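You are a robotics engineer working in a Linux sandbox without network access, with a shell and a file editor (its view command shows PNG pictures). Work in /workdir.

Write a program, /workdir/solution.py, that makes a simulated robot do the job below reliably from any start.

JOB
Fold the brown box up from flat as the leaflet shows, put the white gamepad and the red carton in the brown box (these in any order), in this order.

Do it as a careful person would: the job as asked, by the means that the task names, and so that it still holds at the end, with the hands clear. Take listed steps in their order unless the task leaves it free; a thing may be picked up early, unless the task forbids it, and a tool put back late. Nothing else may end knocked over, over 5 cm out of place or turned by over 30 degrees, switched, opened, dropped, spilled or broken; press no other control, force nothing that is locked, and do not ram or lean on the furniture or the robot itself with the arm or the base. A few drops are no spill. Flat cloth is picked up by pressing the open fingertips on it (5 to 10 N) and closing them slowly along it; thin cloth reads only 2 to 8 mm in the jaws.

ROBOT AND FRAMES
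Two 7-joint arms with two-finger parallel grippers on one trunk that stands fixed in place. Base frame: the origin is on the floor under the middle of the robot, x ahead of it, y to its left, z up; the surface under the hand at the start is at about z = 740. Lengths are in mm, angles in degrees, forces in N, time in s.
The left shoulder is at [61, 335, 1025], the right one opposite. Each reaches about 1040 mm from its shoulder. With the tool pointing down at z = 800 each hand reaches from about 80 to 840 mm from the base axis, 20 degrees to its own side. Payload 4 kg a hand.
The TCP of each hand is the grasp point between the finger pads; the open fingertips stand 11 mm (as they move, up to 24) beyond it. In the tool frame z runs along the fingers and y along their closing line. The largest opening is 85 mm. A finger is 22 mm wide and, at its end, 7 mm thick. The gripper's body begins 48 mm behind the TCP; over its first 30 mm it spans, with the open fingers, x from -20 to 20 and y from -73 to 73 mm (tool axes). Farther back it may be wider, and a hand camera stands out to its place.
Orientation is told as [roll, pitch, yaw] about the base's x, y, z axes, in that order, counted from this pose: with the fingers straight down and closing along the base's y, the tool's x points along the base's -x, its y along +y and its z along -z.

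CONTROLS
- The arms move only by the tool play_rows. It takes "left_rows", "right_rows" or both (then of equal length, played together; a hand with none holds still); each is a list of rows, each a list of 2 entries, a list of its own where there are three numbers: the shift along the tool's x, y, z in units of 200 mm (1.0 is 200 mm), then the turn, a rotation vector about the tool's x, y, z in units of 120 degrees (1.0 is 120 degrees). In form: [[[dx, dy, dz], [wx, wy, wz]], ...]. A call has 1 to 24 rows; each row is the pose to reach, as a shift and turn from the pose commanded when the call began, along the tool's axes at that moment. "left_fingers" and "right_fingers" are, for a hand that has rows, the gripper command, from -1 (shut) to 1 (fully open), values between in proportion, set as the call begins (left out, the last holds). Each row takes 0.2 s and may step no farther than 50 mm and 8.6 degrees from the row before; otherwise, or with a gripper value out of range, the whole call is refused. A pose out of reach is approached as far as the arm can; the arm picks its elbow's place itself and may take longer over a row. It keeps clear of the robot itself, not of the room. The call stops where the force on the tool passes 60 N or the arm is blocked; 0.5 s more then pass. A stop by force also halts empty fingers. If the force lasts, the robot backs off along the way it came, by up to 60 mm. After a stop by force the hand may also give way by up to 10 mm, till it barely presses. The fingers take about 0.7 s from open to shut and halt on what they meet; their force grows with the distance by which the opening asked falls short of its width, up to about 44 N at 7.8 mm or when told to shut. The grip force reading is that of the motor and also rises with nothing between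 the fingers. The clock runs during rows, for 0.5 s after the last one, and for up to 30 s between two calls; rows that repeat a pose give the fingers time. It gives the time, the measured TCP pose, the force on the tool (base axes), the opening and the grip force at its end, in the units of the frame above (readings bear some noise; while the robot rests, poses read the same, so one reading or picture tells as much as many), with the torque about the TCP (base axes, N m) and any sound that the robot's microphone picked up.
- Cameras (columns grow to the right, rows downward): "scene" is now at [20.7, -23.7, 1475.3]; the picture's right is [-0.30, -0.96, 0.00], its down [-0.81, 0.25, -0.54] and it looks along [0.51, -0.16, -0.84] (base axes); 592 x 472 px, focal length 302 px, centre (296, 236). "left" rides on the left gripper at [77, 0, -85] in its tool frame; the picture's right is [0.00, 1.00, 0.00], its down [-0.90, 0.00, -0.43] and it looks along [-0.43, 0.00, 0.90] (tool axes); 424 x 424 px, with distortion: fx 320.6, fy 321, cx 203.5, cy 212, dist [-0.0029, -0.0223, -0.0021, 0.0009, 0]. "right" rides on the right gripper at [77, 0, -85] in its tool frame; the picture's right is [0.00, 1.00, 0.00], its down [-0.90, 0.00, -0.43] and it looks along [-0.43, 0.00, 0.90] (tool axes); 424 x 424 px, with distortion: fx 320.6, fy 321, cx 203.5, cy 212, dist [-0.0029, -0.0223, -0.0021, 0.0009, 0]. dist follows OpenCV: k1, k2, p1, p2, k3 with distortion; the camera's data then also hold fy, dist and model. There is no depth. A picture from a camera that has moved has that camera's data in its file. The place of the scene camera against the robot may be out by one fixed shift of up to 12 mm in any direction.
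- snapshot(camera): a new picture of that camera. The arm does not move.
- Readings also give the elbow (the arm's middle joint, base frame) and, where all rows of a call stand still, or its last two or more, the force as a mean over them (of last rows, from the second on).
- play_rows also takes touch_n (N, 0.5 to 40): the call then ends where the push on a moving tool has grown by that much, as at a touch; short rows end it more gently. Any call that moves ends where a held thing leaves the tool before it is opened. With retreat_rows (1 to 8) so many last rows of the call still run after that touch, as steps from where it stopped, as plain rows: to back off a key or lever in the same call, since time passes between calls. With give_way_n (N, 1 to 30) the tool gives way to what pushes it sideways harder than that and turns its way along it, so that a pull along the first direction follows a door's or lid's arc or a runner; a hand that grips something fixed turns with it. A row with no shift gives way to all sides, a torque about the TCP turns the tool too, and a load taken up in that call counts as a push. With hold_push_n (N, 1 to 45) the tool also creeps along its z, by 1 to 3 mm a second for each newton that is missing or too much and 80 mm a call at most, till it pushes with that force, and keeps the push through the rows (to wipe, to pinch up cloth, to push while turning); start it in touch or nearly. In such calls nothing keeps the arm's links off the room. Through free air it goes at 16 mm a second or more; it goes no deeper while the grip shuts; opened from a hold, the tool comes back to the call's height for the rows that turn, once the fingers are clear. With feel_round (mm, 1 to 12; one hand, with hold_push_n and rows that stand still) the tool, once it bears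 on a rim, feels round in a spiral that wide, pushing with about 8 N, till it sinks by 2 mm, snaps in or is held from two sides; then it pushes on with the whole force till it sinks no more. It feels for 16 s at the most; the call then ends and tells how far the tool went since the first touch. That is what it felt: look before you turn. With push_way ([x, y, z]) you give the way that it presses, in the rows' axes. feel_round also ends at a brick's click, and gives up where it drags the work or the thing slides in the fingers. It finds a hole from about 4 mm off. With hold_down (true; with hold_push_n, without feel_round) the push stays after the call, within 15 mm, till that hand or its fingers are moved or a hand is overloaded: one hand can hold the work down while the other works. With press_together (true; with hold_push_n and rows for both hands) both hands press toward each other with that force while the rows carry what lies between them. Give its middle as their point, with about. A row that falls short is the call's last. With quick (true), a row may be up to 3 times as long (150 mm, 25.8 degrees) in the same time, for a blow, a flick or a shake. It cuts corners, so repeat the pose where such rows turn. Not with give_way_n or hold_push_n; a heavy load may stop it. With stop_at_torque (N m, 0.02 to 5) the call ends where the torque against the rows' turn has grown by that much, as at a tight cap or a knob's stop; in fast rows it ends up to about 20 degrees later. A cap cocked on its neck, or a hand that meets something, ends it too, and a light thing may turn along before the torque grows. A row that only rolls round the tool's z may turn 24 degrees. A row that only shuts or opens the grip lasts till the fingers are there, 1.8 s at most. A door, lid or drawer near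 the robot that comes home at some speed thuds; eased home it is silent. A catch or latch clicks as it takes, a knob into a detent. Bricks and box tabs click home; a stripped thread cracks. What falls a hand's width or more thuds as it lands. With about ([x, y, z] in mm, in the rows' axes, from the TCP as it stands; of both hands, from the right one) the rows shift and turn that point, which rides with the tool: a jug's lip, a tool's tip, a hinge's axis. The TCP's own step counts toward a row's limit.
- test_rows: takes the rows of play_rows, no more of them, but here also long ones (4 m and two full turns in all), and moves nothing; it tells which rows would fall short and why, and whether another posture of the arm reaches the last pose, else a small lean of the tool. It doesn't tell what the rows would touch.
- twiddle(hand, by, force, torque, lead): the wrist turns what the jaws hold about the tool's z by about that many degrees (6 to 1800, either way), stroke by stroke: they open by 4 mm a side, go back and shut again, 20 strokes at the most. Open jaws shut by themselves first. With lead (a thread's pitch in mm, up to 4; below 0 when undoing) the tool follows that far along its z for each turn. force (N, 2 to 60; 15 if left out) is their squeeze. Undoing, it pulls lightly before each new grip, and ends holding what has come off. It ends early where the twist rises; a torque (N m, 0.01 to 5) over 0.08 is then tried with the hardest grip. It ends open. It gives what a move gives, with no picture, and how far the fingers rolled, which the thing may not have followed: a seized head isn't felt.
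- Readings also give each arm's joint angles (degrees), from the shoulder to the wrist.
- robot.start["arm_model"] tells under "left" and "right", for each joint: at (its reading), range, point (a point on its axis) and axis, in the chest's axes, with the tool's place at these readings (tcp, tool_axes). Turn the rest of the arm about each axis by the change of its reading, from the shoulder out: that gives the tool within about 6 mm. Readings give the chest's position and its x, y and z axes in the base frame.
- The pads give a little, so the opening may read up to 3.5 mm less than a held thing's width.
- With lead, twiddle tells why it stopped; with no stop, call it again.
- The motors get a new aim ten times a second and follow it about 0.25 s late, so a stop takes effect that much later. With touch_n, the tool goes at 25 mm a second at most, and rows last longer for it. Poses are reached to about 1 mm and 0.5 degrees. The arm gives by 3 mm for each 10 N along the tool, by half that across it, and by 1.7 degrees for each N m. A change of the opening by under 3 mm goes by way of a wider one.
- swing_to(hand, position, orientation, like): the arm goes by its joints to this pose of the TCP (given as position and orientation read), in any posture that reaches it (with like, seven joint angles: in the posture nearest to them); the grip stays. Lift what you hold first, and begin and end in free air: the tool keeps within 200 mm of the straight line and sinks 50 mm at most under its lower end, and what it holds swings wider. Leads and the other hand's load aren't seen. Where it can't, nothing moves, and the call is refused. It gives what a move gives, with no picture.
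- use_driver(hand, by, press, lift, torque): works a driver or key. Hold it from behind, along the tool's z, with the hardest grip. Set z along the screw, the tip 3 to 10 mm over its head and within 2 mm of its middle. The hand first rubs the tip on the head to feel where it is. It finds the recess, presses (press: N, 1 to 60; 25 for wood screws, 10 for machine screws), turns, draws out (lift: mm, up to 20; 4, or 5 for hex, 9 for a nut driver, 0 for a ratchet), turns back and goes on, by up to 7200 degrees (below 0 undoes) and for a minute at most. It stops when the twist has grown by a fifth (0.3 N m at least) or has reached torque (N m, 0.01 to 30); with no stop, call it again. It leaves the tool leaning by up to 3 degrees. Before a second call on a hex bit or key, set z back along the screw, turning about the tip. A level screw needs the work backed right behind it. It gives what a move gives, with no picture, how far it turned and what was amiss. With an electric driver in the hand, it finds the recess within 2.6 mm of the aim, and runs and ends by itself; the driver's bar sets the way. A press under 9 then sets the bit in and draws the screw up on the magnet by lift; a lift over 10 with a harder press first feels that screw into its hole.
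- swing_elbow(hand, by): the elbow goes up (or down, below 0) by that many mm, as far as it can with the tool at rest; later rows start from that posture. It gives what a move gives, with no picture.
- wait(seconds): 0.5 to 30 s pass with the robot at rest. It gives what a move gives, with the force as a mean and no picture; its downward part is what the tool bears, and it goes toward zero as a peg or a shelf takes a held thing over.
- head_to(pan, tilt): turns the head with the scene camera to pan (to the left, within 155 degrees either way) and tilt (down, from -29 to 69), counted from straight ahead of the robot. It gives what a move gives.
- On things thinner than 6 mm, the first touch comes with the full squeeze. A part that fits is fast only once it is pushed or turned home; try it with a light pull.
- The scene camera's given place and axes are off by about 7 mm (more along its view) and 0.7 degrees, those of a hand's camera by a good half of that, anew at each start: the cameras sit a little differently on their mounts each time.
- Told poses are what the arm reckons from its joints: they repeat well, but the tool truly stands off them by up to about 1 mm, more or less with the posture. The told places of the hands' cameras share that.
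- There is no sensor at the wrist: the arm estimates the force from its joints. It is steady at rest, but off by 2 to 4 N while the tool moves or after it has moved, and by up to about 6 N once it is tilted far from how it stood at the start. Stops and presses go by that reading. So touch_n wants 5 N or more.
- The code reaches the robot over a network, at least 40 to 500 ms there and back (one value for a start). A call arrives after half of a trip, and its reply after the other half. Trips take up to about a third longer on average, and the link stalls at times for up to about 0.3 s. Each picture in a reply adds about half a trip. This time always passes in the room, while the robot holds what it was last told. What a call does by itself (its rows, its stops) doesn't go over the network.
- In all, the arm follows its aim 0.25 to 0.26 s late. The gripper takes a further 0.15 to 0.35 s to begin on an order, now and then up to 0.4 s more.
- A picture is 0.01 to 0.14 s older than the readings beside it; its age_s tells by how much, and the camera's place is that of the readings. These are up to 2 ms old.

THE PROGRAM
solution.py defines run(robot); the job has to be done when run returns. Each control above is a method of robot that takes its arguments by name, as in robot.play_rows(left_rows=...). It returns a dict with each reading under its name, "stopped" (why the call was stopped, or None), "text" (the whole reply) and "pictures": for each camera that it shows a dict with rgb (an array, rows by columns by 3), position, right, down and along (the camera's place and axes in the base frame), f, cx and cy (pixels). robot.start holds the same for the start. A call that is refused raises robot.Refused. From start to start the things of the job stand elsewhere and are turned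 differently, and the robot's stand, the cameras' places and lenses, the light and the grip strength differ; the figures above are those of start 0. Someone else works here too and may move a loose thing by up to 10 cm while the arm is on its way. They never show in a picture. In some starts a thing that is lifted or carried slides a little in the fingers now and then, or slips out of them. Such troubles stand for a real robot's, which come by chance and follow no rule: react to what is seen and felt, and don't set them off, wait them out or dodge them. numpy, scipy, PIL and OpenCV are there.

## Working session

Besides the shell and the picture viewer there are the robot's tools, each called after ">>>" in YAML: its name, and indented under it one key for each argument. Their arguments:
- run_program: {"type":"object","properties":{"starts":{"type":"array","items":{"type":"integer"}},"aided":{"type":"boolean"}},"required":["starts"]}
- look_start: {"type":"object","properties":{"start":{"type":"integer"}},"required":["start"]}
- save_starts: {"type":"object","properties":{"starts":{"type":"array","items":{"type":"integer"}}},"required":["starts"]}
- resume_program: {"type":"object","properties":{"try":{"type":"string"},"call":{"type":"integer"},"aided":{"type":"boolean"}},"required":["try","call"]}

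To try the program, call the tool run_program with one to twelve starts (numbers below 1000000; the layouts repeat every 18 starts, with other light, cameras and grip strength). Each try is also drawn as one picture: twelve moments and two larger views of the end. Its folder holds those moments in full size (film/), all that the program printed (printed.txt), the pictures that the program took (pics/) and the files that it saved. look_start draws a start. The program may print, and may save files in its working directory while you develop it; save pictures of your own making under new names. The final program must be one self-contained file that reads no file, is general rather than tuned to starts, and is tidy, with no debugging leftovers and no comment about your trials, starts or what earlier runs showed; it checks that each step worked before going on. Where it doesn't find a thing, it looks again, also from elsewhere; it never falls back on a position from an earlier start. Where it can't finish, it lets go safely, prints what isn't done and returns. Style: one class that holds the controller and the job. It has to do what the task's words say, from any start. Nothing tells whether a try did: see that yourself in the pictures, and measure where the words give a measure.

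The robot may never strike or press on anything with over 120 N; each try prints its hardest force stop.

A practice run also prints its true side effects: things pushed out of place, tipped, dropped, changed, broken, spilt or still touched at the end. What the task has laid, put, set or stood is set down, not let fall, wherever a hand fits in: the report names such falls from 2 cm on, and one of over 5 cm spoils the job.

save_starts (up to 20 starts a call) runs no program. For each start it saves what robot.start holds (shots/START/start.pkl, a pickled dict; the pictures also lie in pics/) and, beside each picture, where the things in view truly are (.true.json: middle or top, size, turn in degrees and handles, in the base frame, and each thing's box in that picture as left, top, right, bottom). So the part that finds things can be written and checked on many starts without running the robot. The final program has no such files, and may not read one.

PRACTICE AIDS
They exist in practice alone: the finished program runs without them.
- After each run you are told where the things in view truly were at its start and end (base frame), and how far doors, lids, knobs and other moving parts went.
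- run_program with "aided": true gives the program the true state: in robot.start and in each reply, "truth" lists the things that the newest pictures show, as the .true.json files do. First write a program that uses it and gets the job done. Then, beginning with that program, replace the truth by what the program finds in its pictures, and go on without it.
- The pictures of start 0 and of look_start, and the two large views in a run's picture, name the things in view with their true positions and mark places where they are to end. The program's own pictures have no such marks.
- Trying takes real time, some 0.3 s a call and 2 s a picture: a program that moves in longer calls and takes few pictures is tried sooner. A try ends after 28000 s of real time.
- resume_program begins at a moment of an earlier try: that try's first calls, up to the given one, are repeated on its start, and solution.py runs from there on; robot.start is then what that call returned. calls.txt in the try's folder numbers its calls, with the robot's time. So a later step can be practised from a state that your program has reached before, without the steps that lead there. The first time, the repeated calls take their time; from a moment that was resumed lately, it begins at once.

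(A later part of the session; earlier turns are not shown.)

```bash
cd /workdir; cat dev/p4_fold.py
```

```text
    # ------------------------------------------------------- holding the box down

    def press(self, side, x, y, brace):
        """Presses shut fingers on the base, braced against a push from the side given as brace, if any.

        The hand leans away from the other one; on the middle line it also turns its narrow side to it."""
        above = self.at(side, (x, y, 13), side * 90 * (x == 0), (0, side * sin(22 if x else 13)))
        close_by = self.holder == side and abs(above[3] - self.aim[side][3]) < 20
        if self.holder == side:
            self.let_go()
        else:
            self.withdraw()
        self.holder = side
        if not self.travel(side, above, 0, clear=13 if close_by else 120):
            return False
        touch, way = above - 9 * UP, np.array([brace / 5, 0, -1])
        force = min(38, 31 / np.linalg.norm(self.pushing(side, touch, way) - touch))    # a greater lag counts as blocked
        if self.play(side, [touch] * 2 + [self.pushing(side, touch, force * way)] * 3, step=16):
            return False
        force = float(np.clip(self.read(side, "contact_force")[2], 15, 40))
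        down = (-tool_pose(above)[1][2]).tolist()
        stopped = self.play(side, [self.aim[side]] * 2, hold_push_n=force, hold_down=True, push_way=down)
        return not stopped and abs(self.tips(side)[2] - CARD) < 6

    def let_go(self):
        """Takes the holding hand's push away without dragging the box."""
        side, self.holder, self.stance = self.holder, None, None
        eased = np.r_[self.measured(side)[:3], self.aim[side][3:]]
        self.play(side, [eased, eased + 12 * UP], step=10)
        self.settle(side, eased + 12 * UP)

    def withdraw(self):
        """Takes the holding hand, if there is one, up and out of the box."""
        side = self.holder
        if side:
            self.let_go()
            self.travel(side, self.lookout(side))

    def hold(self, side, x, y, brace=0):
        """Holds the box down at a place, and checks with the other hand's camera that it is there."""
        for _ in range(5):
            if self.stance == (side, x, y, brace):
                if np.abs(self.tips(side)[:2] - [x, y]).max() < 8 and self.read(side, "contact_force")[2] > 14:
                    return
                self.withdraw()
            if self.press(side, x, y, brace):
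                self.stance = (side, x, y, brace)
            else:
                self.withdraw()
            self.survey(-side)
        raise RuntimeError("the box can't be held down")

    # ----------------------------------------------------------------- folding

    def lift_edge(self, side, at, push, angles):
        """Slides shut fingers over the table against the cut edge of flat card, and takes that up by friction.

        at(out, z, angle) is the aim that far outside and above the edge. Returns out and z as they were felt."""
        low = PAD_X * np.linalg.norm(at(0, 0)[4:])
        down = self.pushing(side, at(8, low), (0, 0, -3))
        against = self.pushing(side, at(0, low), (math.copysign(6, push), 0, -3))
        if not self.travel(side, at(8, 12), 0) or self.play(side, [down, down, against, against], step=5):
            return None
        felt = self.measured(side) - at(0, 0)
        out, z = np.clip(felt[:2] @ (at(1, 0) - at(0, 0))[:2], -4, 5), felt[2]
        path = [self.pushing(side, at(out, z), (part * push, 0, -3)) for part in (0.8, 1, 1)]
        path += [self.pushing(side, at(out, z, angle), (push, 0, 2)) for angle in angles]
        return None if z > low + 4 or self.play(side, path) else (out, z)

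    def lift_wall(self, sx, side, y, heading, push):
        """Lifts a long wall and lets it sink back, so that it stays a little raised; tells whether the hand did."""
        def at(out, z, angle=0):
            x = HALF_X + (WALL + out) * cos(angle) + PAD_X
            return self.at(side, (sx * x, y, z + (WALL - 9) * sin(angle)), heading)

        return (self.lift_edge(side, at, -sx * push, (8, 18, 28, 38, 50))
                and not self.play(side, [at(7, 45), at(7, 20), at(7, 5)]))

    def bend_wall(self, sx, side, y, attempt):
        """Raises a long wall and holds it far over, so that it springs back upright."""
        heading = self.inward(side, sx, [(sx * 150, y, 0), (sx * 20, y + side * 40, 0)])

        def at(x, z, aside=0):
            return self.at(side, (sx * x, y + side * aside, z), heading)

        up = [self.pushing(side, at(HALF_X + PAD_X + 60 * cos(a), 57 * sin(a) - 11, a * a / 200),
                           (-sx * 9 * cos(a), 0, 2)) for a in (16, 22, 30, 42, 56, 70)]
        over = [at(HALF_X + PAD_X + 48 * cos(a) + HINGE_Z * sin(a), HINGE_Z + 48 * sin(a) - HINGE_Z * cos(a), 40)
                for a in (85, 100, 115, 130, 145, 157)]
        if self.box["wall", sx] > 50:
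            ready = self.travel(side, at(146, 5), 0)
        else:       # at the near wall there is room to push nearly in line with the holding hand
            ready = self.lift_wall(sx, side, y - side * 35 * (sx < 0), heading, (16, 17.5, 15)[attempt % 3])
        if ready and not self.play(side, [at(146, 5)] + up + over, step=15):
            self.call("wait", seconds=10)
            self.play(side, over[::-1] + [at(97, 44, 25), at(110, 38, 15)], step=20)

    def fold_wall(self, sx, attempt):
        def drawback(site):
            side, y = site
            stretch = np.linalg.norm(to_base(self.box, (sx * 140, y, 0))[:2] - self.shoulder[side][:2])
            return 3 * self.clutter(side, sx * 146, y) + abs(stretch - 450) / 400 + abs(side * y - 25) / 200

        side, y = sorted(((side, side * y) for side in SIDES for y in (0, 25, 50)), key=drawback)[attempt // 3]
        self.hold(-side, -sx * 35, y - side * 47, sx)
        self.bend_wall(sx, side, y, attempt)
        self.box.update({("wall", sx): 88, ("ear", sx, LEFT): -15, ("ear", sx, RIGHT): -15})
        self.survey(side, {("wall", sx): (0, 30, 55, 65, 75, 82, 88, 96), ("ear", sx, side): (0, -15)})
        return self.box["wall", sx] > 76

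    def fold_ear(self, sx, sy, attempt):
        """Swings an ear round, nearly on to its wall, so that it springs back across the end."""
        self.hold(-sy, 0, -sy * 40)
        points = [(sx * (HALF_X - 48 * sin(a)), sy * (EAR_Y + 48 * cos(a)), 26) for a in range(-62, 150, 15)]
        heading = self.inward(sy, sx, points)
        arc = [self.at(sy, point, heading) for point in points]
        if self.travel(sy, arc[0], 0) and not self.play(sy, arc):
            self.call("wait", seconds=3 + 2 * attempt)
            self.play(sy, arc[:-8:-1])
        self.box["ear", sx, sy] = 92
        self.survey(sy, {("ear", sx, sy): (-15, 92), ("wall", sx): (70, 79, 88)})
        self.box["ear", sx, sy] = ear_angle(self.views[sy], self.box, sx, sy)
        return self.box["ear", sx, sy] > 70

    def square_wall(self, sx, side, attempt):
        """Nudges a long wall in until its ears stand on the base; else they are too high for the ends."""
        self.hold(-side, 0, -side * 40)
        deepest = -4 - attempt
        points = [(sx * (HALF_X + HINGE_Z + PAD_X + out), side * 45, 42) for out in (28, deepest, deepest, deepest, 12)]
        heading = self.inward(side, sx, points)
        path = [self.at(side, point, heading) for point in points]
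        if self.travel(side, path[0], 0):
            self.play(side, path, step=8)
        self.box["wall", sx] = 88
        self.survey(side, {("wall", sx): (70, 79, 88)})
        return self.box["wall", sx] > 85 - attempt

    def raise_end(self, sy, attempt):
        """Bends an end up by friction on its side edge, so that it stays high enough to be pushed from behind."""
        if self.box["rise", sy] > 22:
            return True
        start = end_point(0, 0, 30)[0]

        def drawback(sx):
            return self.clutter(sy, sx * 84, sy * start) + np.linalg.norm(self.at(sy, (sx * 75, sy * start, 0))[4:])

        sx = sorted((-1, 1), key=drawback)[attempt // 3 % 2]
        self.hold(-sy, 0, sy * 35, sx)
        heading = self.inward(sy, sx, [(sx * 75, sy * start, 0), (sx * 75, sy * HALF_Y, 0)])

        def at(out, z, rise=0, under=0):
            u, height = end_point(rise, 0, 30 - 4 * min(1, rise / 30), under)
            x = 61.2 + PAD_X + out - rise / 60 - under / 8
            return self.at(sy, (sx * x, sy * u, z + max(height - HINGE_Z, under / 4)), heading, (sx * sin(under), 0))

        push = -sx * (8, 9.5, 7)[attempt % 3]      # a harder one turns the box under the holding hand
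        felt = self.lift_edge(sy, at, push, (4, 10, 18, 27, 36, 36))
        if felt:
            out, z = felt
            lower_hold = [at(out + 12, z, 36), at(out + 14, z, 6, 9)]
            lower_hold += [self.pushing(sy, at(out, z, 6, 9), (part * push, 0, 0)) for part in (-0.4, 0, 0.35, 0.7, 1)]
            lift = [self.pushing(sy, at(out, z, a, 9), (push, 0, 2)) for a in (15, 27, 40, 53, 66, 78, 86, 86, 86, 86, 70)]
            self.play(sy, lower_hold + lift + [at(out, z, 55, 9), at(out + 16, z, 55, 9)])
        self.survey(sy, {("rise", sy): range(0, 60, 7)})
        return self.box["rise", sy] > 22

    def straddle(self, sy, u, z, width=0.0, slant=0.0):
        """The aim that puts the inner fingertip u from the box's middle at height z, the hand slanting inward."""
        return self.at(sy, (0, sy * (u + width / 2), z - shortfall(width) + width / 2 * sin(slant)),
                       lean=(0, -sy * sin(slant)))

    def stand_end(self, sy):
        """Pushes a raised end upright and its inner wall level, ending with a finger on either side."""
        rises = np.linspace(min(self.box["rise", sy], 50) - 6, 90, 7)
        if self.box["roll", sy] > 60:       # bent already: the outer finger pushes, the inner one passes over
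            push = [self.at(sy, (0, sy * (HALF_Y + 66 * cos(a) - 43), 50 * sin(a) - 2), lean=(0, sy * 0.26))
                    for a in rises]
            return self.travel(sy, push[0], 85) and not self.play(sy, push, step=10)
        edge = [end_point(a, 0, INNER) for a in rises]
        push = [self.straddle(sy, u + PAD_Y + 1, max(z - 22, 7)) for u, z in [np.add(edge[0], (6, 0))] + edge]
        over = [self.straddle(sy, *end_point(90, roll, 41, off), 50) for roll, off in [(45, 6)] * 3 + [(70, 4), (90, 1.3)]]
        return self.travel(sy, push[0], 0) and not self.play(sy, push, step=15) and not self.play(sy, over, 50, step=8)

    def pinch(self, sy, aims, width):
        """Moves the straddling fingers and sets their opening; returns the opening reached."""
        for _ in range(2):      # card that slides in the fingers ends a call early
            if not self.play(sy, aims, width, step=6):
                break
        return self.read(sy, "grip_width")

    def roll_end(self, sy, rolls):
        """Rolls the inner wall down over the ears, until its tabs come near the base."""
        for roll in rolls:
            u, z = end_point(90, roll, 42, HINGE_Z)
            width = min(HALF_Y + 3 - u, 50)
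            self.pinch(sy, [self.straddle(sy, u, z, width)] * 3, width)

    def seat_end(self, sy):
        """Pinches an end's two walls together and draws the inner one down; tells whether they closed.

        The tabs jam on the base on their way. So each pinch begins aslant and ends upright, which lifts them."""
        shut, width = self.straddle(sy, HALF_Y - 7, 32, 9), 25.0
        for _ in range(12):
            slant = min(width - 7, 8)
            self.pinch(sy, [self.straddle(sy, HALF_Y - width, 32 - width * sin(slant), width + 9, slant)] * 2, width + 9)
            aslant = self.straddle(sy, HALF_Y + 3 - width, 32 - width * sin(slant), width + slant / 2, slant)
            width = self.pinch(sy, [aslant] * 3 + [(aslant + shut) / 2, shut, shut], 3)
            if width < 10.3:
                break
        if width < 13:
            drawn = self.straddle(sy, HALF_Y - 7, 26, 14, 9)
            self.pinch(sy, [drawn] * 2, 3)
            self.pinch(sy, [drawn - 2 * UP] * 2, 20)
        self.pinch(sy, [self.straddle(sy, HALF_Y - 22, 28, 40)] * 2, 40)
        return width < 13

    def lock_end(self, sy, attempt):
        """Rolls an end in, and presses on its top until the tabs are heard to click home."""
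        standing = self.box["rise", sy] > 80
        if not standing:
            self.insist(self.raise_end, sy)
            for sx in SIDES:
                if attempt or self.box["wall", sx] < 84:
                    self.insist(self.square_wall, sx, sy)
        self.hold(-sy, 0, -sy * 40)
        if standing:
            ready = self.travel(sy, self.straddle(sy, HALF_Y - 40, 70, 50), 50)
        else:
            self.clicks = 0
            ready = self.stand_end(sy)
        if ready:
            self.roll_end(sy, (140, 155) if standing else (105, 120, 140, 155))
            above = self.at(sy, (0, sy * (HALF_Y - 7), OUTER + 12))
            if self.seat_end(sy) and not self.play(sy, [above]) and not self.play(sy, [above], 0):
                self.play(sy, [above - (21 + attempt) * UP] * 8 + [above], step=5)
        self.box.update({("rise", sy): 90, ("roll", sy): 180})
        self.survey(sy, {("rise", sy): range(34, 91, 7), ("roll", sy): (0, 50, 105, 180)})
        return self.box["rise", sy] > 80 and self.clicks > 0

    @staticmethod
    def insist(step, *part):
        """Repeats a step until it is seen to have worked."""
        if not any(step(*part, attempt) for attempt in range(8)):
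            raise RuntimeError(f"the step '{step.__name__.replace('_', ' ')}' keeps failing")

    def fold_box(self):
        """Long walls up, ears in, ends up and over, as on the leaflet."""
        self.find_blank()
        for sx in (-1, 1):
            self.insist(self.fold_wall, sx)
        for sy in (-self.holder, self.holder):
            for sx in SIDES:
                self.insist(self.fold_ear, sx, sy)
        for sx in SIDES:
            self.insist(self.square_wall, sx, sy)
        for sy in (sy, -sy):
            self.insist(self.lock_end, sy)
        self.withdraw()
        self.park(LEFT)
        self.folded = True
```

```bash
cd /workdir; cat dev/p2_move.py
```

```text
class BoxJob:
    """The controller and the job. A step that can't be done raises RuntimeError."""

    def __init__(self, robot):
        self.robot = robot
        self.reading = robot.start
        self.arms = {side: robot.start["arm_model"][hand] for side, hand in HANDS.items()}
        self.chest = np.array(robot.start["chest position"], float)
        self.shoulder = {side: self.chest + self.arms[side]["point"][1] for side in SIDES}
        self.aim = {side: self.measured(side) for side in SIDES}
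        self.mounts = {camera: np.zeros(6) for camera in ("scene", "left", "right")}
        self.views = {}         # each hand's last picture of the box
        self.holder = None      # the hand that holds the box down
        self.stance = None      # where and how it does so
        self.carried = None     # the aim at which the thing in the right hand was picked up
        self.clicks = 0
        self.folded = False
        self.packed = {}        # the things last seen in the box
        self.box = {(part, side): 0.0 for part in ("wall", "rise", "roll") for side in SIDES}
        self.box.update({("ear", sx, sy): 0.0 for sx, sy in CORNERS})

    # ------------------------------------------------------------------ moving

    def call(self, control, **arguments):
        """Uses one of the robot's controls; returns why it was stopped, if it was."""
        self.reading = {**self.reading, **getattr(self.robot, control)(**arguments)}
        self.clicks += self.reading["text"].count("click")
        return self.reading["stopped"]

    def read(self, side, name):
        return np.array(self.reading[f"{HANDS[side]}_{name}"], float)

    def measured(self, side):
        """The aim at which a hand is read to stand."""
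        axes = Rotation.from_euler("xyz", self.read(side, "orientation"), degrees=True).as_matrix()
        axes = axes @ np.diag([-1.0, 1.0, -1.0])
        lean = -axes[:2, 2]
        ahead = tilt(lean).T @ axes[:, 0]
        tips = self.read(side, "position") + TIP * axes[:, 2]
        heading = self.bearing(side, tips) - side * self.read(side, "joint angles")[6]
        return np.r_[tips, heading + wrap(math.degrees(math.atan2(ahead[1], ahead[0])) - heading), lean]

    def bearing(self, side, point):
        """The direction in which a point lies from a shoulder."""
        return math.degrees(math.atan2(point[1] - self.shoulder[side][1], point[0] - self.shoulder[side][0]))

    def tips(self, side):
        """Where a hand's shut fingertips are, in the box frame."""
        return to_thing(self.box, self.measured(side))

    def play(self, side, aims, width=None, step=40.0, **options):
        """Moves a hand through aims in straight lines; returns why it was stopped, if it was."""
        path = [self.aim[side]]
        for aim in aims:
            change = aim - path[-1]
            angle = abs(change[3]) / (2 if options.get("quick") else 1) + 65 * np.linalg.norm(change[4:])
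            count = max(1, math.ceil(max(np.linalg.norm(change[:3]) / step, angle / 8)))
            path += [aim - change * (1 - k / count) for k in range(1, count + 1)]
        if width is not None:
            options[f"{HANDS[side]}_fingers"] = float(np.clip(width / 42.5 - 1, -1, 1))
        for first in range(1, len(path), 24):
            part = path[first:first + 24]
            origin, axes = tool_pose(self.aim[side])
            options[f"{HANDS[side]}_rows"] = [
                [(axes.T @ (place - origin) / 200).tolist(),
                 (Rotation.from_matrix(axes.T @ frame).as_rotvec(degrees=True) / 120).tolist()]
                for place, frame in map(tool_pose, part)]
            if self.call("play_rows", **options):
                self.aim[side] = self.measured(side)
                return self.reading["stopped"]
            self.aim[side] = part[-1]
        return None

    def swing(self, side, aim):
        """Goes to an aim by the joints, ending with the elbow up: long rows would let it stray out sideways."""
        place, axes = tool_pose(aim)
        bearing = self.bearing(side, aim)
        like = joint_angles(self.arms[side], place - self.chest, axes,
                            [-side * bearing, 30, 12, 90, 0, 60, side * (bearing - aim[3])])
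        orientation = Rotation.from_matrix(axes @ np.diag([-1.0, 1.0, -1.0])).as_euler("xyz", degrees=True)
        try:
            stopped = self.call("swing_to", hand=HANDS[side], position=place.tolist(),
                                orientation=orientation.tolist(), like=like.tolist())
        except self.robot.Refused:
            return False
        self.aim[side] = self.measured(side) if stopped else aim
        return not stopped

    def settle(self, side, aim):
        """Makes good what a hand stands off its aim, unless something is in its way."""
        for _ in range(3):
            error = self.measured(side) - aim
            if np.linalg.norm(error[:3]) < 3 and abs(error[3]) < 1.5 and np.linalg.norm(error[4:]) < 0.03:
                return True
            self.aim[side] = self.measured(side)
            if np.linalg.norm(self.read(side, "contact_force")) > 10 or self.play(side, [aim, aim]):
                break
        return False

    def travel(self, side, aim, width=None, clear=140.0):
        """Goes up to a clear height over the table, across, and down to an aim in free air."""
        up, over = (self.raised(side, end, TABLE + clear) for end in (self.aim[side], aim))
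        path = [up, over, over, aim, aim]
        if np.linalg.norm((over - up)[:3]) + 3 * abs(over[3] - up[3]) > 90:
            if (width is not None or self.aim[side][2] < up[2]) and self.play(side, [up], width, quick=True):
                return False
            aside = self.reach(side, over[:3] + [0, side * 40, 60], over[3], over[4:])
            if not (self.swing(side, over) or self.swing(side, aside)):
                return False
            path = [] if np.allclose(self.aim[side], aim) else [over, aim, aim]
        return not self.play(side, path, width, quick=True) and self.settle(side, aim)

    def raised(self, side, aim, height):
        """An aim, taken up to at least this height."""
        return aim if aim[2] >= height else self.reach(side, (aim[0], aim[1], height), aim[3], aim[4:])

    def reach(self, side, tips, heading, lean=(0.0, 0.0)):
        """An aim, leant as far as it takes to keep the wrist in easy reach and not far out to the side."""
        hand, shoulder, tips = 334.0, self.shoulder[side], np.asarray(tips, float)
        wrist = tips[:2] + hand * np.asarray(lean)
        wrist[1] = side * min(side * wrist[1], max(side * shoulder[1], side * tips[1] - 20))
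        for _ in range(2):
            rise = tips[2] + math.sqrt(max(hand ** 2 - np.sum((wrist - tips[:2]) ** 2), 0)) - shoulder[2]
            out = wrist - shoulder[:2]
            span = np.linalg.norm(out)
            wanted = np.clip(math.hypot(span, rise), 280.0, 718.0)
            wrist = shoulder[:2] + out / span * math.sqrt(wanted ** 2 - rise ** 2)
        if np.linalg.norm(wrist - tips[:2]) > 0.8 * hand:
            raise RuntimeError("it is out of reach")
        return np.r_[tips, heading, (wrist - tips[:2]) / hand]

    def at(self, side, point, heading=0.0, lean=(0.0, 0.0)):
        """An aim given in the box frame."""
        yaw = self.box["yaw"]
        return self.reach(side, to_base(self.box, point), yaw + heading, turn(yaw)[:2, :2] @ lean)

    def pushing(self, side, aim, force):
        """The aim at which a hand, held at the given one, pushes with a force (box frame): the arm is springy."""
        span = np.linalg.norm(aim[:2] - self.shoulder[side][:2]) / 1000
        softness = np.array([[1.25 - 0.93 * span, 0, 0.45 * span], [0, 1.67 * span, 0], [0.45 * span, 0, 1.18 * span]])
        bearing = self.bearing(side, aim)
        return aim + np.r_[turn(bearing) @ softness @ turn(self.box["yaw"] - bearing) @ force, 0, 0, 0]

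    def inward(self, side, sx, points):
        """A heading (box frame) that keeps the camera over the box while the tips pass these points."""
        if sx < 0:
            return 0.0
        bearings = [self.bearing(side, point) - self.box["yaw"] for point in to_base(self.box, points)]
        left, right = min(180.0, min(bearings) + 166), max(-180.0, max(bearings) - 166)
        own, other = (left, right) if side == LEFT else (right, left)
        return own if 180 - abs(own) < 3 * (180 - abs(other)) else other

    def take_posture(self, side):
        """Brings a hand over the table, with its camera to the front."""
        aims = (np.array([x, side * y, TABLE + 260, 0, 0, 0], float) for x, y in ((450, 220), (400, 280), (500, 160)))
        if not any(self.swing(side, aim) and self.settle(side, aim) for aim in aims):
            raise RuntimeError(f"the {HANDS[side]} arm can't take up its working posture")

    def park(self, side):
        """Takes a hand away from the work, and out of the head camera's view of it."""
        self.travel(side, np.array([440.0, side * 310.0, TABLE + 280, 0, 0, 0]), clear=200)
```

```bash
cd /workdir; cat dev/p3_look.py; cat dev/p5_items.py; cat dev/run_final.py
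```

```text
    # ----------------------------------------------------------------- looking

    def look(self, camera):
        self.call("snapshot", camera=camera)
        picture = self.reading["pictures"][camera]
        return remounted({**picture, **colour_maps(picture["rgb"])}, self.mounts[camera])

    def glances(self, pan):
        """Pictures of the table: from the head, then from the right hand at one place after another."""
        self.call("head_to", pan=pan, tilt=55)
        yield self.look("scene")
        for x, y in ((440, -310), (620, -310), (560, -60), (380, -60)):
            self.travel(RIGHT, self.reach(RIGHT, (x, y, TABLE + 290), 0, (-0.2, 0)), 85)
            yield self.look("right")
            yield self.look("scene")

    def lookout(self, side):
        """The aim from which a hand's camera looks straight down: on its end, or into the finished box."""
        return self.at(side, (-35, 0 if self.folded else side * 110, 220), lean=(-sin(20), 0))

    def find_blank(self):
        """Finds the flat box, and sets both hand cameras right by views of it from two directions."""
        for picture in self.glances(-5):
            found = match(picture, "brown", blank_face(self.box, 5), 5, (520, -60, TABLE), 330, range(-90, 90, 5))
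            if found["score"] < 0.6:
                continue
            self.box.update(found)
            views = []
            for side, hand in HANDS.items():
                self.travel(side, self.at(side, (0, side * 150, 230), side * 80), 85)
                views.append((hand, self.look(hand)))
                self.travel(side, self.lookout(side))
                self.views[side] = self.look(hand)
                views.append((hand, self.views[side]))
            spread = {(hand, k): 2.5 if k < 3 else 0.3 for hand in HANDS.values() for k in range(6)}
            fit = fit_outline(lambda guess: [remounted(view, [guess[hand, k] for k in range(6)]) for hand, view in views],
                              "brown", box_panels, {**dict.fromkeys(spread, 0.0), **rough_box(views[-1][1], self.box, {})},
                              {**spread, "x": 10, "y": 10, "yaw": 5})
            if fit["score"] > 0.8:
                self.mounts.update({hand: np.array([fit[hand, k] for k in range(6)]) for hand in HANDS.values()})
                self.box = {name: fit[name] for name in self.box}
                return
            for side in SIDES:
                self.park(side)
        raise RuntimeError("the flat box was not found")

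    def survey(self, side, choices=None):
        """Measures the box with a hand's camera; choices holds the angles that may have changed a lot."""
        for _ in range(4):
            if np.abs(self.aim[side] - self.lookout(side)).max() > 25 or self.read(side, "grip_width") < 80:
                self.travel(side, self.lookout(side), 85)
            picture = self.views[side] = self.look(HANDS[side])
            rough = rough_box(picture, self.box, choices or {})
            near = [("wall", sx) for sx in SIDES] + [("ear", sx, side) for sx in SIDES] + [("rise", side), ("roll", side)]
            spread = {"x": 10, "y": 10, "yaw": 5, **{name: 3 for name in near if rough[name]}}
            fit = fit_outline(lambda _: [picture], "brown", box_panels, rough, spread)
            if fit["score"] < 0.55:
                self.withdraw()
                self.park(side)
                self.box = rough_box(self.look("scene"), self.box, {})
                continue
            last, self.box = self.box, fit
            if moved(fit, last) < 25:
                return
        raise RuntimeError("the box is not seen well enough")

    def clutter(self, side, x, y):
        """How much (0 for bare table) a hand's last picture shows where its fingers would go down."""
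        patch = np.dstack([*np.mgrid[x - 12:x + 16:2, y - 18:y + 19:2], np.full((14, 19), CARD)])
        colours = np.log(sample(self.views[side]["colours"], project(self.views[side], to_base(self.box, patch))) + 0.1)
        return min(max(np.ptp(colours) - 0.35, np.abs(colours).max() - 0.5, 0.0), 1.0)

    # ----------------------------------------------------------------- packing

    def within(self, thing):
        """Tells whether a thing's middle lies between the walls of the box."""
        return (abs(to_thing(self.box, to_base(thing, (0, 0, 0)))[:2]) < (HALF_X, HALF_Y)).all()

    def look_inside(self, side, *sought):
        """Measures the finished box and notes what lies in it; looks again from aside if it misses a thing."""
        def contents(picture):
            things = {name: spot(picture, name, self.box, 110) for name in SIZES}
            return {name: thing for name, thing in things.items() if thing and self.within(thing)}

        self.survey(side)
        sought, self.packed = {*sought, *self.packed}, contents(self.views[side])
        if sought - set(self.packed):
            self.travel(side, self.at(side, (20, side * 60, 210)))
            self.packed.update(contents(self.look(HANDS[side])))

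    def grip_for(self, thing):
        """The aim and the opening that grip a thing the way it is to lie in the box."""
        length, breadth, height = thing["size"]
        width, heading = (length, thing["yaw"] + 90) if length < 70 else (breadth, thing["yaw"])
        tips = to_base(thing, (0, 0, max(height - 17, 5) - shortfall(width)))
        return self.reach(RIGHT, tips, 35 + wrap(heading - 35, 180)), width

    def lower(self, aim):
        """Lowers the right hand to an aim or to a touch; returns how far above the aim it ends."""
        for _ in range(3):
            before = self.measured(RIGHT)[2]
            self.play(RIGHT, [aim], step=5, touch_n=6)
            after = self.measured(RIGHT)[2]
            if after - aim[2] < 9 or before - after < 4:
                break
        return after - aim[2]

    def pick(self, name):
        """Finds a thing outside the box, grips it and lifts it."""
        sightings = (spot(picture, name, {"x": 520, "y": -200}, 360) for picture in self.glances(-20))
        thing = next(filter(None, sightings), None)
        if thing is None:
            raise RuntimeError(f"the {name} was not found")
        for _ in range(2):
            self.travel(RIGHT, self.raised(RIGHT, self.grip_for(thing)[0], TABLE + 145), 85)
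            last, thing = thing, spot(self.look("right"), name, thing, 120)
            if thing is None or self.within(thing):
                return False
            if moved(thing, last) < 40:
                break
        grip, width = self.grip_for(thing)
        if not self.travel(RIGHT, grip + 70 * UP, width + 24) or self.lower(grip) > 6:
            return False
        last, thing = thing, spot(self.look("right"), name, thing, 40)
        if thing is not None and moved(thing, last) > 12:
            return False
        self.play(RIGHT, [grip], width - 12)
        if abs(self.read(RIGHT, "grip_width") - width) > 5:
            self.play(RIGHT, [grip], width + 24)
            return False
        self.carried = grip
        return True

    def carry(self, aim):
        """Takes the thing in the right hand high over an aim; tells whether it is still held there."""
        width = self.read(RIGHT, "grip_width")
        up, over = self.aim[RIGHT].copy(), aim + 90 * UP
        up[2] = over[2]
        for _ in range(3):
            stopped = self.play(RIGHT, [up, up, over, over], step=25)
            if self.read(RIGHT, "grip_width") < width - 7:
                self.carried = None
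                return False
            if not stopped:
                break
            up = np.r_[self.aim[RIGHT][:2], over[2], self.aim[RIGHT][3:]]
        self.settle(RIGHT, over)
        return True

    def release(self):
        """Lets go of a thing that has been set down, opening no wider than the box allows."""
        self.play(RIGHT, [self.aim[RIGHT]], self.read(RIGHT, "grip_width") + 7)
        self.play(RIGHT, [self.aim[RIGHT] + 70 * UP], step=15)
        self.carried = None

    def put_back(self):
        """Sets the thing in the right hand, if there is one, down where it was picked up."""
        grip = self.carried
        if grip is not None and self.carry(grip):
            self.lower(grip - 6 * UP)
            self.release()

    def berth(self, name):
        """The aim that sets the carried thing on the box's middle line, with the most room about it."""
        half = (SIZES[name][0] if name == GAMEPAD else SIZES[name][1]) / 2
        y = ROOM_Y - 14 - half
        for other in self.packed.values():
            taken = [to_thing(self.box, corner)[1] for corner in block_panels(other)[0]]
            low, high = max((-ROOM_Y, min(taken)), (max(taken), ROOM_Y), key=lambda gap: gap[1] - gap[0])
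            y = np.clip((low + high) / 2, half + 4 - ROOM_Y, ROOM_Y - 4 - half)
        grip = self.carried
        way = 1 if grip[3] > self.box["yaw"] else -1
        pitch = grip[4:] @ [cos(grip[3]), sin(grip[3])]
        return self.at(RIGHT, (0, y, grip[2] - TABLE + CARD), way * 90, (0, way * pitch))

    def put_in(self, name, attempt):
        if self.pick(name):
            for allowed in (22, 22, 42):
                berth = self.berth(name)
                if not self.carry(berth):
                    break
                if self.lower(berth - 4 * UP) < allowed:
                    self.release()
                    break
                if not self.carry(self.carried):
                    break
                self.look_inside(LEFT)
                self.park(LEFT)
            self.put_back()
        self.look_inside(RIGHT, name)
        return name in self.packed

    def pack(self):
        self.look_inside(RIGHT)
        for name in 2 * list(SIZES):
            try:
                if name not in self.packed:
                    self.insist(self.put_in, name)
            except RuntimeError as trouble:
                print(f"Left the {name} for now: {trouble}")
                self.put_back()

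    # ----------------------------------------------------------------- the job

    def do(self):
        """Does the job, clears the hands and prints whatever is left undone."""
        for stage in (self.work, self.clear_hands):
            try:
                stage()
            except (RuntimeError, self.robot.Refused) as trouble:
                print("Stopped:", trouble)
        undone = ["the brown box is not folded up"] * (not self.folded)
        undone += [f"the {name} is not in the box" for name in SIZES if name not in self.packed]
        print("Not done: " + "; ".join(undone) if undone else "Done: the box is folded up and both things lie in it.")

    def work(self):
        for side in SIDES:
            self.take_posture(side)
        self.fold_box()
        self.pack()

    def clear_hands(self):
        self.put_back()
        self.withdraw()
        for side in SIDES:
            self.park(side)


def run(robot):
    BoxJob(robot).do()
```

```bash
cd /workdir; cat dev/p1_vision.py
```

```text
# ---------------------------------------------------------------------- vision

def remounted(picture, mount):
    """The picture with its camera shifted (mm) and turned (degrees) along its own axes."""
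    axes = np.array([picture["right"], picture["down"], picture["along"]])
    return dict(picture, eye=picture["position"] + np.asarray(mount[:3]) @ axes,
                axes=Rotation.from_rotvec(mount[3:], degrees=True).as_matrix() @ axes)


def project(picture, points):
    seen = (points - picture["eye"]) @ picture["axes"].T
    depth = np.maximum(seen[..., 2], 20.0)
    x, y = seen[..., 0] / depth, seen[..., 1] / depth
    k1, k2, p1, p2, k3 = picture.get("dist", np.zeros(5))
    r = np.minimum(x * x + y * y, 1.5)
    gain = 1 + r * (k1 + r * (k2 + r * k3))
    x, y = x * gain + 2 * p1 * x * y + p2 * (r + 2 * x * x), y * gain + p1 * (r + 2 * y * y) + 2 * p2 * x * y
    return np.stack([picture["cx"] + picture["f"] * x, picture["cy"] + picture.get("fy", picture["f"]) * y], -1)


def sample(image, pixels):
    return cv2.remap(image, pixels.astype(np.float32), None, cv2.INTER_LINEAR)


def colour_maps(rgb):
    """Colours against the grey of the room; how brown and how red (0 to 1) each pixel is; where it is lit."""
    rgb = cv2.GaussianBlur(np.float32(rgb), (0, 0), 0.7) + 8
    light, warmth = rgb.mean(axis=2), np.log(rgb[..., 0] / rgb[..., 2])
    bright = light >= 0.55 * np.percentile(light, 90)
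    colours = rgb / np.median(rgb[bright & (abs(warmth - np.percentile(warmth[bright], 10)) < 0.15)], axis=0)
    red, green, blue = np.moveaxis(np.log(colours), 2, 0)
    redness = np.clip((red - green - np.maximum(green - blue, 0) - 0.06) / 0.35, 0, 1)
    brownness = np.clip((red - blue - 0.06) / 0.36, 0, 1) * (1 - redness)
    return {"colours": colours, "brown": brownness, "lit": np.float32(colours.mean(axis=2) > 0.45),
            "red": cv2.morphologyEx(redness, cv2.MORPH_CLOSE, np.ones((9, 9)))}


def gamepad_face(scale):
    """The gamepad from above, with its cross, label and buttons, at so many mm a pixel."""
    x, y = np.meshgrid(np.arange(-66, 66.1, scale), np.arange(-30, 30.1, scale))

    def patch(at_x, at_y, half_x, half_y, radius=0.0):
        off = np.hypot(np.maximum(abs(x - at_x) - half_x, 0), np.maximum(abs(y - at_y) - half_y, 0))
        return off <= radius

    face = np.full(x.shape + (3,), 0.85, np.float32)
    face[patch(0, 0, 41, 6, 19)] = 1.3
    face[patch(-35, 0, 12, 4) | patch(-35, 0, 4, 12)] = 0.3
    face[patch(-2.5, -10, 6, 2)] = 0.8
    face[patch(0, 11, 14.5, 5)] = 0.55, 0.9, 0.65
    face[patch(24.5, -7.5, 0, 0, 5)] = 0.35, 0.75, 0.8
    face[patch(37, 0, 0, 0, 5)] = 1.25, 0.7, 0.35
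    face[patch(49, 7.5, 0, 0, 5)] = 0.65, 0.4, 0.85
    return cv2.GaussianBlur(face, (0, 0), 0.8)


def carton_face(scale):
    x, y = np.meshgrid(np.arange(-48, 48.1, scale), np.arange(-36, 36.1, scale))
    return cv2.GaussianBlur(np.float32((abs(x) <= 32) & (abs(y) <= 20)), (0, 0), 2 / scale)


def blank_face(box, scale):
    face = np.zeros((2 * int(260 / scale) + 1, 2 * int(150 / scale) + 1), np.float32)
    for panel in box_panels({**box, "x": 0, "y": 0, "yaw": 0}):
        cv2.fillPoly(face, [np.int32(np.round(panel[:, :2] / scale) + np.array(face.shape[::-1]) // 2)], 1.0)
    return face


def match(picture, layer, face, scale, around, span, yaws):
    """Where a level face is best seen within span of a point (x, y, z): a pose with its score."""
    rows, columns = (scale * np.arange(-count, count + 1) for count in np.array(face.shape[:2]) // 2 + span // scale)
    grid = np.dstack([*np.meshgrid(columns, rows), np.zeros((len(rows), len(columns)))])
    floor = (0.35 * face.std()) ** 2 * face.size
    best = {"score": -1.0}
    for yaw in yaws:
        view = sample(picture[layer], project(picture, grid @ turn(yaw).T + around))
        product = cv2.matchTemplate(view, face, cv2.TM_CCOEFF)
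        scores = cv2.matchTemplate(view, face, cv2.TM_CCOEFF_NORMED) * np.clip(product / floor / 3, 0, 1)
        _, score, _, (column, row) = cv2.minMaxLoc(scores)
        if score > best["score"]:
            x, y, _ = turn(yaw) @ grid[row + face.shape[0] // 2, column + face.shape[1] // 2] + around
            best = {"x": x, "y": y, "yaw": float(yaw), "score": score}
    return best


def silhouette(picture, panels):
    mask = np.zeros(picture["lit"].shape, np.uint8)
    pixels = np.int32(8 * project(picture, np.vstack(panels)))
    for polygon in np.split(pixels, np.cumsum([len(panel) for panel in panels])[:-1]):
        cv2.fillPoly(mask, [polygon], 1, shift=3)
    return mask


def rough_box(picture, box, choices):
    """The pose, and the angles among the choices, with which the box best covers the brown in a picture."""
    evidence = np.where(picture["brown"] > 0.6, 1, -picture["lit"]).astype(np.int8)

    def cover(guess):
        return int(evidence[silhouette(picture, box_panels(guess)) > 0].sum())

    def better(guess, others, margin):
        best = max(others, key=cover)
        return best if cover(best) > cover(guess) + margin else guess

    def refold(guess):
        for name, angles in choices.items():
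            guess = better(guess, [{**guess, name: angle} for angle in angles], 250)
        return guess

    def shift(guess):
        for step in (32, 16, 8, 4):
            last = None
            while guess is not last:
                last = guess
                guess = better(guess, [{**guess, name: guess[name] + sign * size} for sign in SIDES
                                       for name, size in (("x", step), ("y", step), ("yaw", step / 2))], 20)
        return guess

    return max(shift(refold(shift(box))), refold(shift(refold(box))), key=cover)


def find_edges(picture, layer, panels, reach):
    """Looks for the colour's edge across the panels' outline.

    Returns the points that found it (as blends of the panels' corners), their normals, the edge's
    pixels, and the number of points at which the outline should have been in view."""
    corners, blends, ways = np.vstack(panels), [], []
    for ring in np.split(np.eye(len(corners)), np.cumsum([len(panel) for panel in panels])[:-1]):
        for start, end in zip(ring, np.roll(ring, 1, axis=0)):
            length = np.linalg.norm((end - start) @ corners)
            for along in np.arange(4, length - 3, 5):
                blends.append(start + (end - start) * along / length)
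                ways.append((end - start) / length)
    blends = np.array(blends)
    pixels = project(picture, blends @ corners)
    normals = (project(picture, (blends + ways) @ corners) - pixels) @ [[0, 1], [-1, 0]]
    normals /= np.linalg.norm(normals, axis=1, keepdims=True) + 1e-9

    def across(image, offsets):
        return sample(image, pixels[:, None] + normals[:, None] * np.asarray(offsets)[..., None])

    mask = silhouette(picture, panels)
    normals[across(mask, [2.5])[:, 0] > 0] *= -1
    on_outline = (across(mask, [-2.5, 2.5, 5, 8]) == [1, 0, 0, 0]).all(axis=1)
    offsets = np.arange(-reach, reach + 0.1, 0.25)
    steps = sum(across(picture[layer], offsets - k) - across(picture[layer], offsets + k) for k in (0.7, 1.5, 2.5)) / 3
    found = offsets[np.argmax(steps - 0.1 * abs(offsets) / reach, axis=1)][:, None]
    in_view = on_outline & (across(picture["lit"], [4, 7]).min(axis=1) > 0.5)
    good = in_view & (steps.max(axis=1) > 0.25) & (across(picture["lit"], found + [3, 5]).min(axis=1) > 0.5)
    return blends[good], normals[good], (pixels + found * normals)[good], int(in_view.sum())


def fit_outline(pictures, layer, model, values, spread):
    """Fits the values named in spread, so that model(values) has the outline seen in pictures(values).

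    The result's score is the share of the outline that lies on an edge."""
    names, scales = list(spread), np.array(list(spread.values()))
    prior = np.array([values[name] for name in names])

    def unpack(change):
        return {**values, **dict(zip(names, prior + change * scales))}

    def misses(change, edges):
        guess = unpack(change)
        corners = np.vstack(model(guess))
        return np.concatenate([((project(picture, blends @ corners) - targets) * normals).sum(axis=1)
                               for picture, (blends, normals, targets, _) in zip(pictures(guess), edges)] + [change])

    change = np.zeros(len(names))
    for reach in (12, 6, 4):
        guess = unpack(change)
        edges = [find_edges(picture, layer, model(guess), reach) for picture in pictures(guess)]
        change = least_squares(misses, change, args=(edges,), loss="cauchy", f_scale=reach / 4, max_nfev=20).x
    hits = np.sum(abs(misses(change, edges)[:-len(names)]) < 2)
    return {**unpack(change), "score": hits / max(sum(edge[3] for edge in edges), 20)}


def ear_angle(picture, box, sx, sy):
    """The angle at which the flutes in the upper edge of a standing ear are seen."""
    def flutes(angle):
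        _, _, _, _, outer, root = to_base(box, ear_outline(sx, sy, box["wall", sx], angle))
        line = root + np.linspace(0.2, 1.0, 21)[:, None] * (outer - root)
        aside = np.cross(outer - root, [0, 0, 1]) / np.linalg.norm(outer - root)
        lines = line + np.arange(-3, 4)[:, None, None] * aside
        light = np.log(sample(picture["colours"][..., 0], project(picture, lines)) + 0.05)
        return np.median(abs(light[:, 2:] - light[:, :-2]), axis=1).mean()

    return float(max(range(-45, 160, 3), key=flutes))


def spot(picture, name, around, span):
    """The pose of the gamepad or the carton, if it is seen lying within span of a place."""
    length, breadth, height = SIZES[name]
    layer, face, turns = ("colours", gamepad_face, 360) if name == GAMEPAD else ("red", carton_face, 180)
    top = TABLE + height + 1
    rough = match(picture, layer, face(3), 3, (around["x"], around["y"], top), span, range(0, turns, 10))
    if rough["score"] < 0.5:
        return None
    if name == GAMEPAD:
        fine = match(picture, layer, face(1), 1, (rough["x"], rough["y"], top), 8, rough["yaw"] + np.arange(-8, 9))
        fine["size"] = SIZES[name]
    else:
        lying, on_end = {**rough, "size": SIZES[name]}, {**rough, "size": (breadth, height, length)}
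        fine = max((fit_outline(lambda _: [picture], layer, block_panels, guess, {"x": 10, "y": 10, "yaw": 10})
                    for guess in (lying, {**lying, "yaw": rough["yaw"] + 90}, on_end)), key=lambda fit: fit["score"])
    return fine if rough["score"] + fine["score"] > 1.15 else None
```

```bash
cd /workdir; cat dev/mk.sh; echo ----; cat dev/run_fold.py; echo ----; cat dev/x2.py; echo ----; cat dev/sh.sh; echo ---; cat dev/sum.sh; echo ---; cat dev/aid.py
```

```text
#!/bin/bash
cd /workdir; cat dev/p?_*.py dev/aid.py - > solution.py; python3 -m py_compile solution.py
----
def run(robot):
    out=sys.stdout; sys.stdout=open('log.txt','w',buffering=1)
    e=Dev(robot)
    try: e.do()
    except Exception as x:
        traceback.print_exc(file=sys.stdout)
    sys.stdout=out; print(e.folded,list(e.packed))
----
class Dev2(Dev):
    def play(self,side,aims,*a,**k):
        by=traceback.extract_stack(limit=2)[0].name
        if by=='bend_wall': return 'x'
        if by=='raise_end' :
            for part in (aims[:15],aims[15:]):
                r=BoxJob.play(self,side,part); self.log(side,by)
                if r: break
            return r
        r=BoxJob.play(self,side,aims,*a,**k)
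        if k.get('hold_down') or by=='lift_edge' or r: self.log(side,by)
        if by=='lift_edge' and not k: self.log(-side,'holder')
        return r
def run(robot):
    out=sys.stdout; sys.stdout=open('log.txt','w',buffering=1)
    e=Dev2(robot)
    try:
        for side in SIDES: e.take_posture(side)
        e.find_blank()
        print('---')
        for sy in SIDES: e.raise_end(sy,0)
        e.fold_wall(-1,0)
    except Exception as x:
        traceback.print_exc(file=sys.stdout)
    sys.stdout=out
----
#!/bin/bash
# short view of an experiment's log
cd /workdir; for d in runs/$1*; do echo "== $d"; awk '/^---/{f=1} f' $d/log.txt | grep -v "travel\|swing\|LOOK\|let_go" | sed 's/ q3.*el-\?[0-9]*//; s/ w0.0//; s/  */ /g; s/\[ /[/g; s/ [LR]\[-\?[01] -\?[01]\]//g; s/\[-\?[01] -\?[01]|/[/g' | cut -c1-150; done
---
#!/bin/bash
cd /workdir; for d in runs/$1_start*; do echo "== $d el$(grep -o ' r .* el-[0-9]*' $d/log.txt | sed 's/.*el//' | sort -n | head -1) refused $(grep -c REFUSED $d/log.txt) posture $(grep -c POSTURE $d/log.txt) leant $(grep -c leant $d/log.txt): $(grep "STEP.*False" $d/log.txt | sed 's/STEP //; s/ False//' | tr '\n' ';' | cut -c1-300) $(grep "Stopped\|Error\|one:\|^Left" $d/log.txt | cut -c1-70| tr '\n' ' ')"; done
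---

import pickle, traceback, sys
np.set_printoptions(precision=1, suppress=True, linewidth=200)
class Dev(BoxJob):
    n=0
    def tr(self, r):
        T=self.__dict__.setdefault('T',{})
        for t in r.get('truth',[]): T[t['name']]=t
        b=T.get('brown box')
        if not b: return None,{}
        box=np.array([*b['centre'][:2],b['yaw']%180-90]); A={}
        for n,t in T.items():
            if 'now' in t and 'brown' in n:
                l=turn(-box[2])@(np.array(t['pivot'])-[box[0],box[1],0]); sx=int(np.sign(l[0])); sy=int(np.sign(l[1]))
                k=self.__dict__.setdefault('K',{}).setdefault(n,('wall',sx) if n.endswith(('front wall','back wall')) else ('ear',sx,sy) if 'ear' in n else ('end',sy) if 'outer' in n else ('top',sy) if 'top' in n else ('in',sy))
                A[k]=t['now']
        return box,A
    def fmt(self,A):
        g=lambda *k: round(A.get(k,0))
        if not A: return ''
        e=lambda s: f"{g('rise',s)} {g('roll',s)}" if ('rise',s) in A else f"{g('end',s)} {g('top',s)} {g('in',s)}"
        return f"F{g('wall',1)} N{g('wall',-1)} L[{g('ear',1,1)} {g('ear',-1,1)}|{e(1)}] R[{g('ear',1,-1)} {g('ear',-1,-1)}|{e(-1)}]".replace('|0 0 0]',']').replace('|0 0]',']').replace(' L[0 0]','').replace(' R[0 0]','')
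    def err(self,box):
        if box is None or 'x' not in self.box: return ''
        return np.r_[to_thing(self.box,[box[0],box[1],740])[:2],wrap(box[2]-self.box['yaw'],180)]
    def log(self,side,tag):
        r=self.reading; box,A=self.tr(r)
        ex=['!'+l[:110] for l in r['text'].split('\n') if not l.startswith(('left','right','chest','head','time_s','stops so','hardest')) and 'changed by as' not in l]
        m=self.measured(side); has='x' in self.box; B=turn(-self.box['yaw']) if has else np.eye(3)
        print(f"{r['time_s']:.0f} {tag} {HANDS[side][0]}",self.tips(side) if has else m[:3],f"e{np.linalg.norm((m-self.aim[side])[:3]):.1f} F{B@self.read(side,'contact_force')} w{self.read(side,'grip_width')} q3 {self.read(side,'joint angles')[2]:.0f} q7 {self.read(side,'joint angles')[6]:.0f} el{self.read(side,'elbow')[1]:.0f}",self.fmt(A),self.err(box),*ex)
    def play(self,side,*a,**k):
        r=super().play(side,*a,**k); st=[f.name for f in traceback.extract_stack(limit=4)]; self.side=side
        self.log(side,st[2] if st[2] not in('travel','settle') else st[2]+':'+st[1]); return r
    def swing(self,side,aim):
        r=super().swing(side,aim); st=[f.name for f in traceback.extract_stack(limit=4)]
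        self.log(side,'swing:'+st[1]); return r
    def call(self,c,**k):
        assert self.reading['time_s']<self.robot.start['time_s']+950
        try: r=super().call(c,**k)
        except self.robot.Refused as x: print('  REFUSED',c,str(x)[:300]); raise
        if c=='swing_to':
            d=np.array(self.reading[k['hand']+'_joint angles'])-k['like']
            if abs(d).max()>5: print('  POSTURE',np.array(k['like']),d)
        return r
    def look(self,cam):
        self.call('snapshot',camera=cam); r=self.reading; picture=r['pictures'][cam]
        self.n+=1; self.last=box,A=self.tr(r)
        pickle.dump(dict(cam=cam,pic=picture,box=box,angles=A,T=self.T,prior=dict(self.box),mount=self.mounts[cam],t=self.reading['time_s'],by=[f.name for f in traceback.extract_stack(limit=5)]),open(f'look_{self.n:02d}.pkl','wb'))
        return remounted({**picture, **colour_maps(picture["rgb"])}, self.mounts[cam])
    def survey(self,side,choices=None):
        super().survey(side,choices); box,A=self.last
        print('  LOOK',self.n,HANDS[side][0],f"t{self.reading['time_s']:.0f} s{self.box['score']:.2f}",self.err(box),'est',self.fmt(self.box),'true' if A else '',self.fmt(A))
    def find_blank(self):
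        super().find_blank(); print('  CALIB',self.err(self.last[0]),self.mounts['left'],self.mounts['right'])
    def grip_for(self,thing):
        n=GAMEPAD if thing['size'][0]>100 else CARTON; t=self.T.get(n)
        print('  ITEM',self.n,n,np.array([thing[k] for k in('x','y','yaw')]),f"s{thing['score']:.2f}",t and (t['centre'],t['yaw'],t['tilt']))
        return super().grip_for(thing)
    def insist(self,step,*part):
        def logged(*a):
            ok=step(*a); print('STEP',step.__name__,a,ok,f"t{self.reading['time_s']:.0f}"); return ok
        logged.__name__=step.__name__
        super().insist(logged,*part)
```

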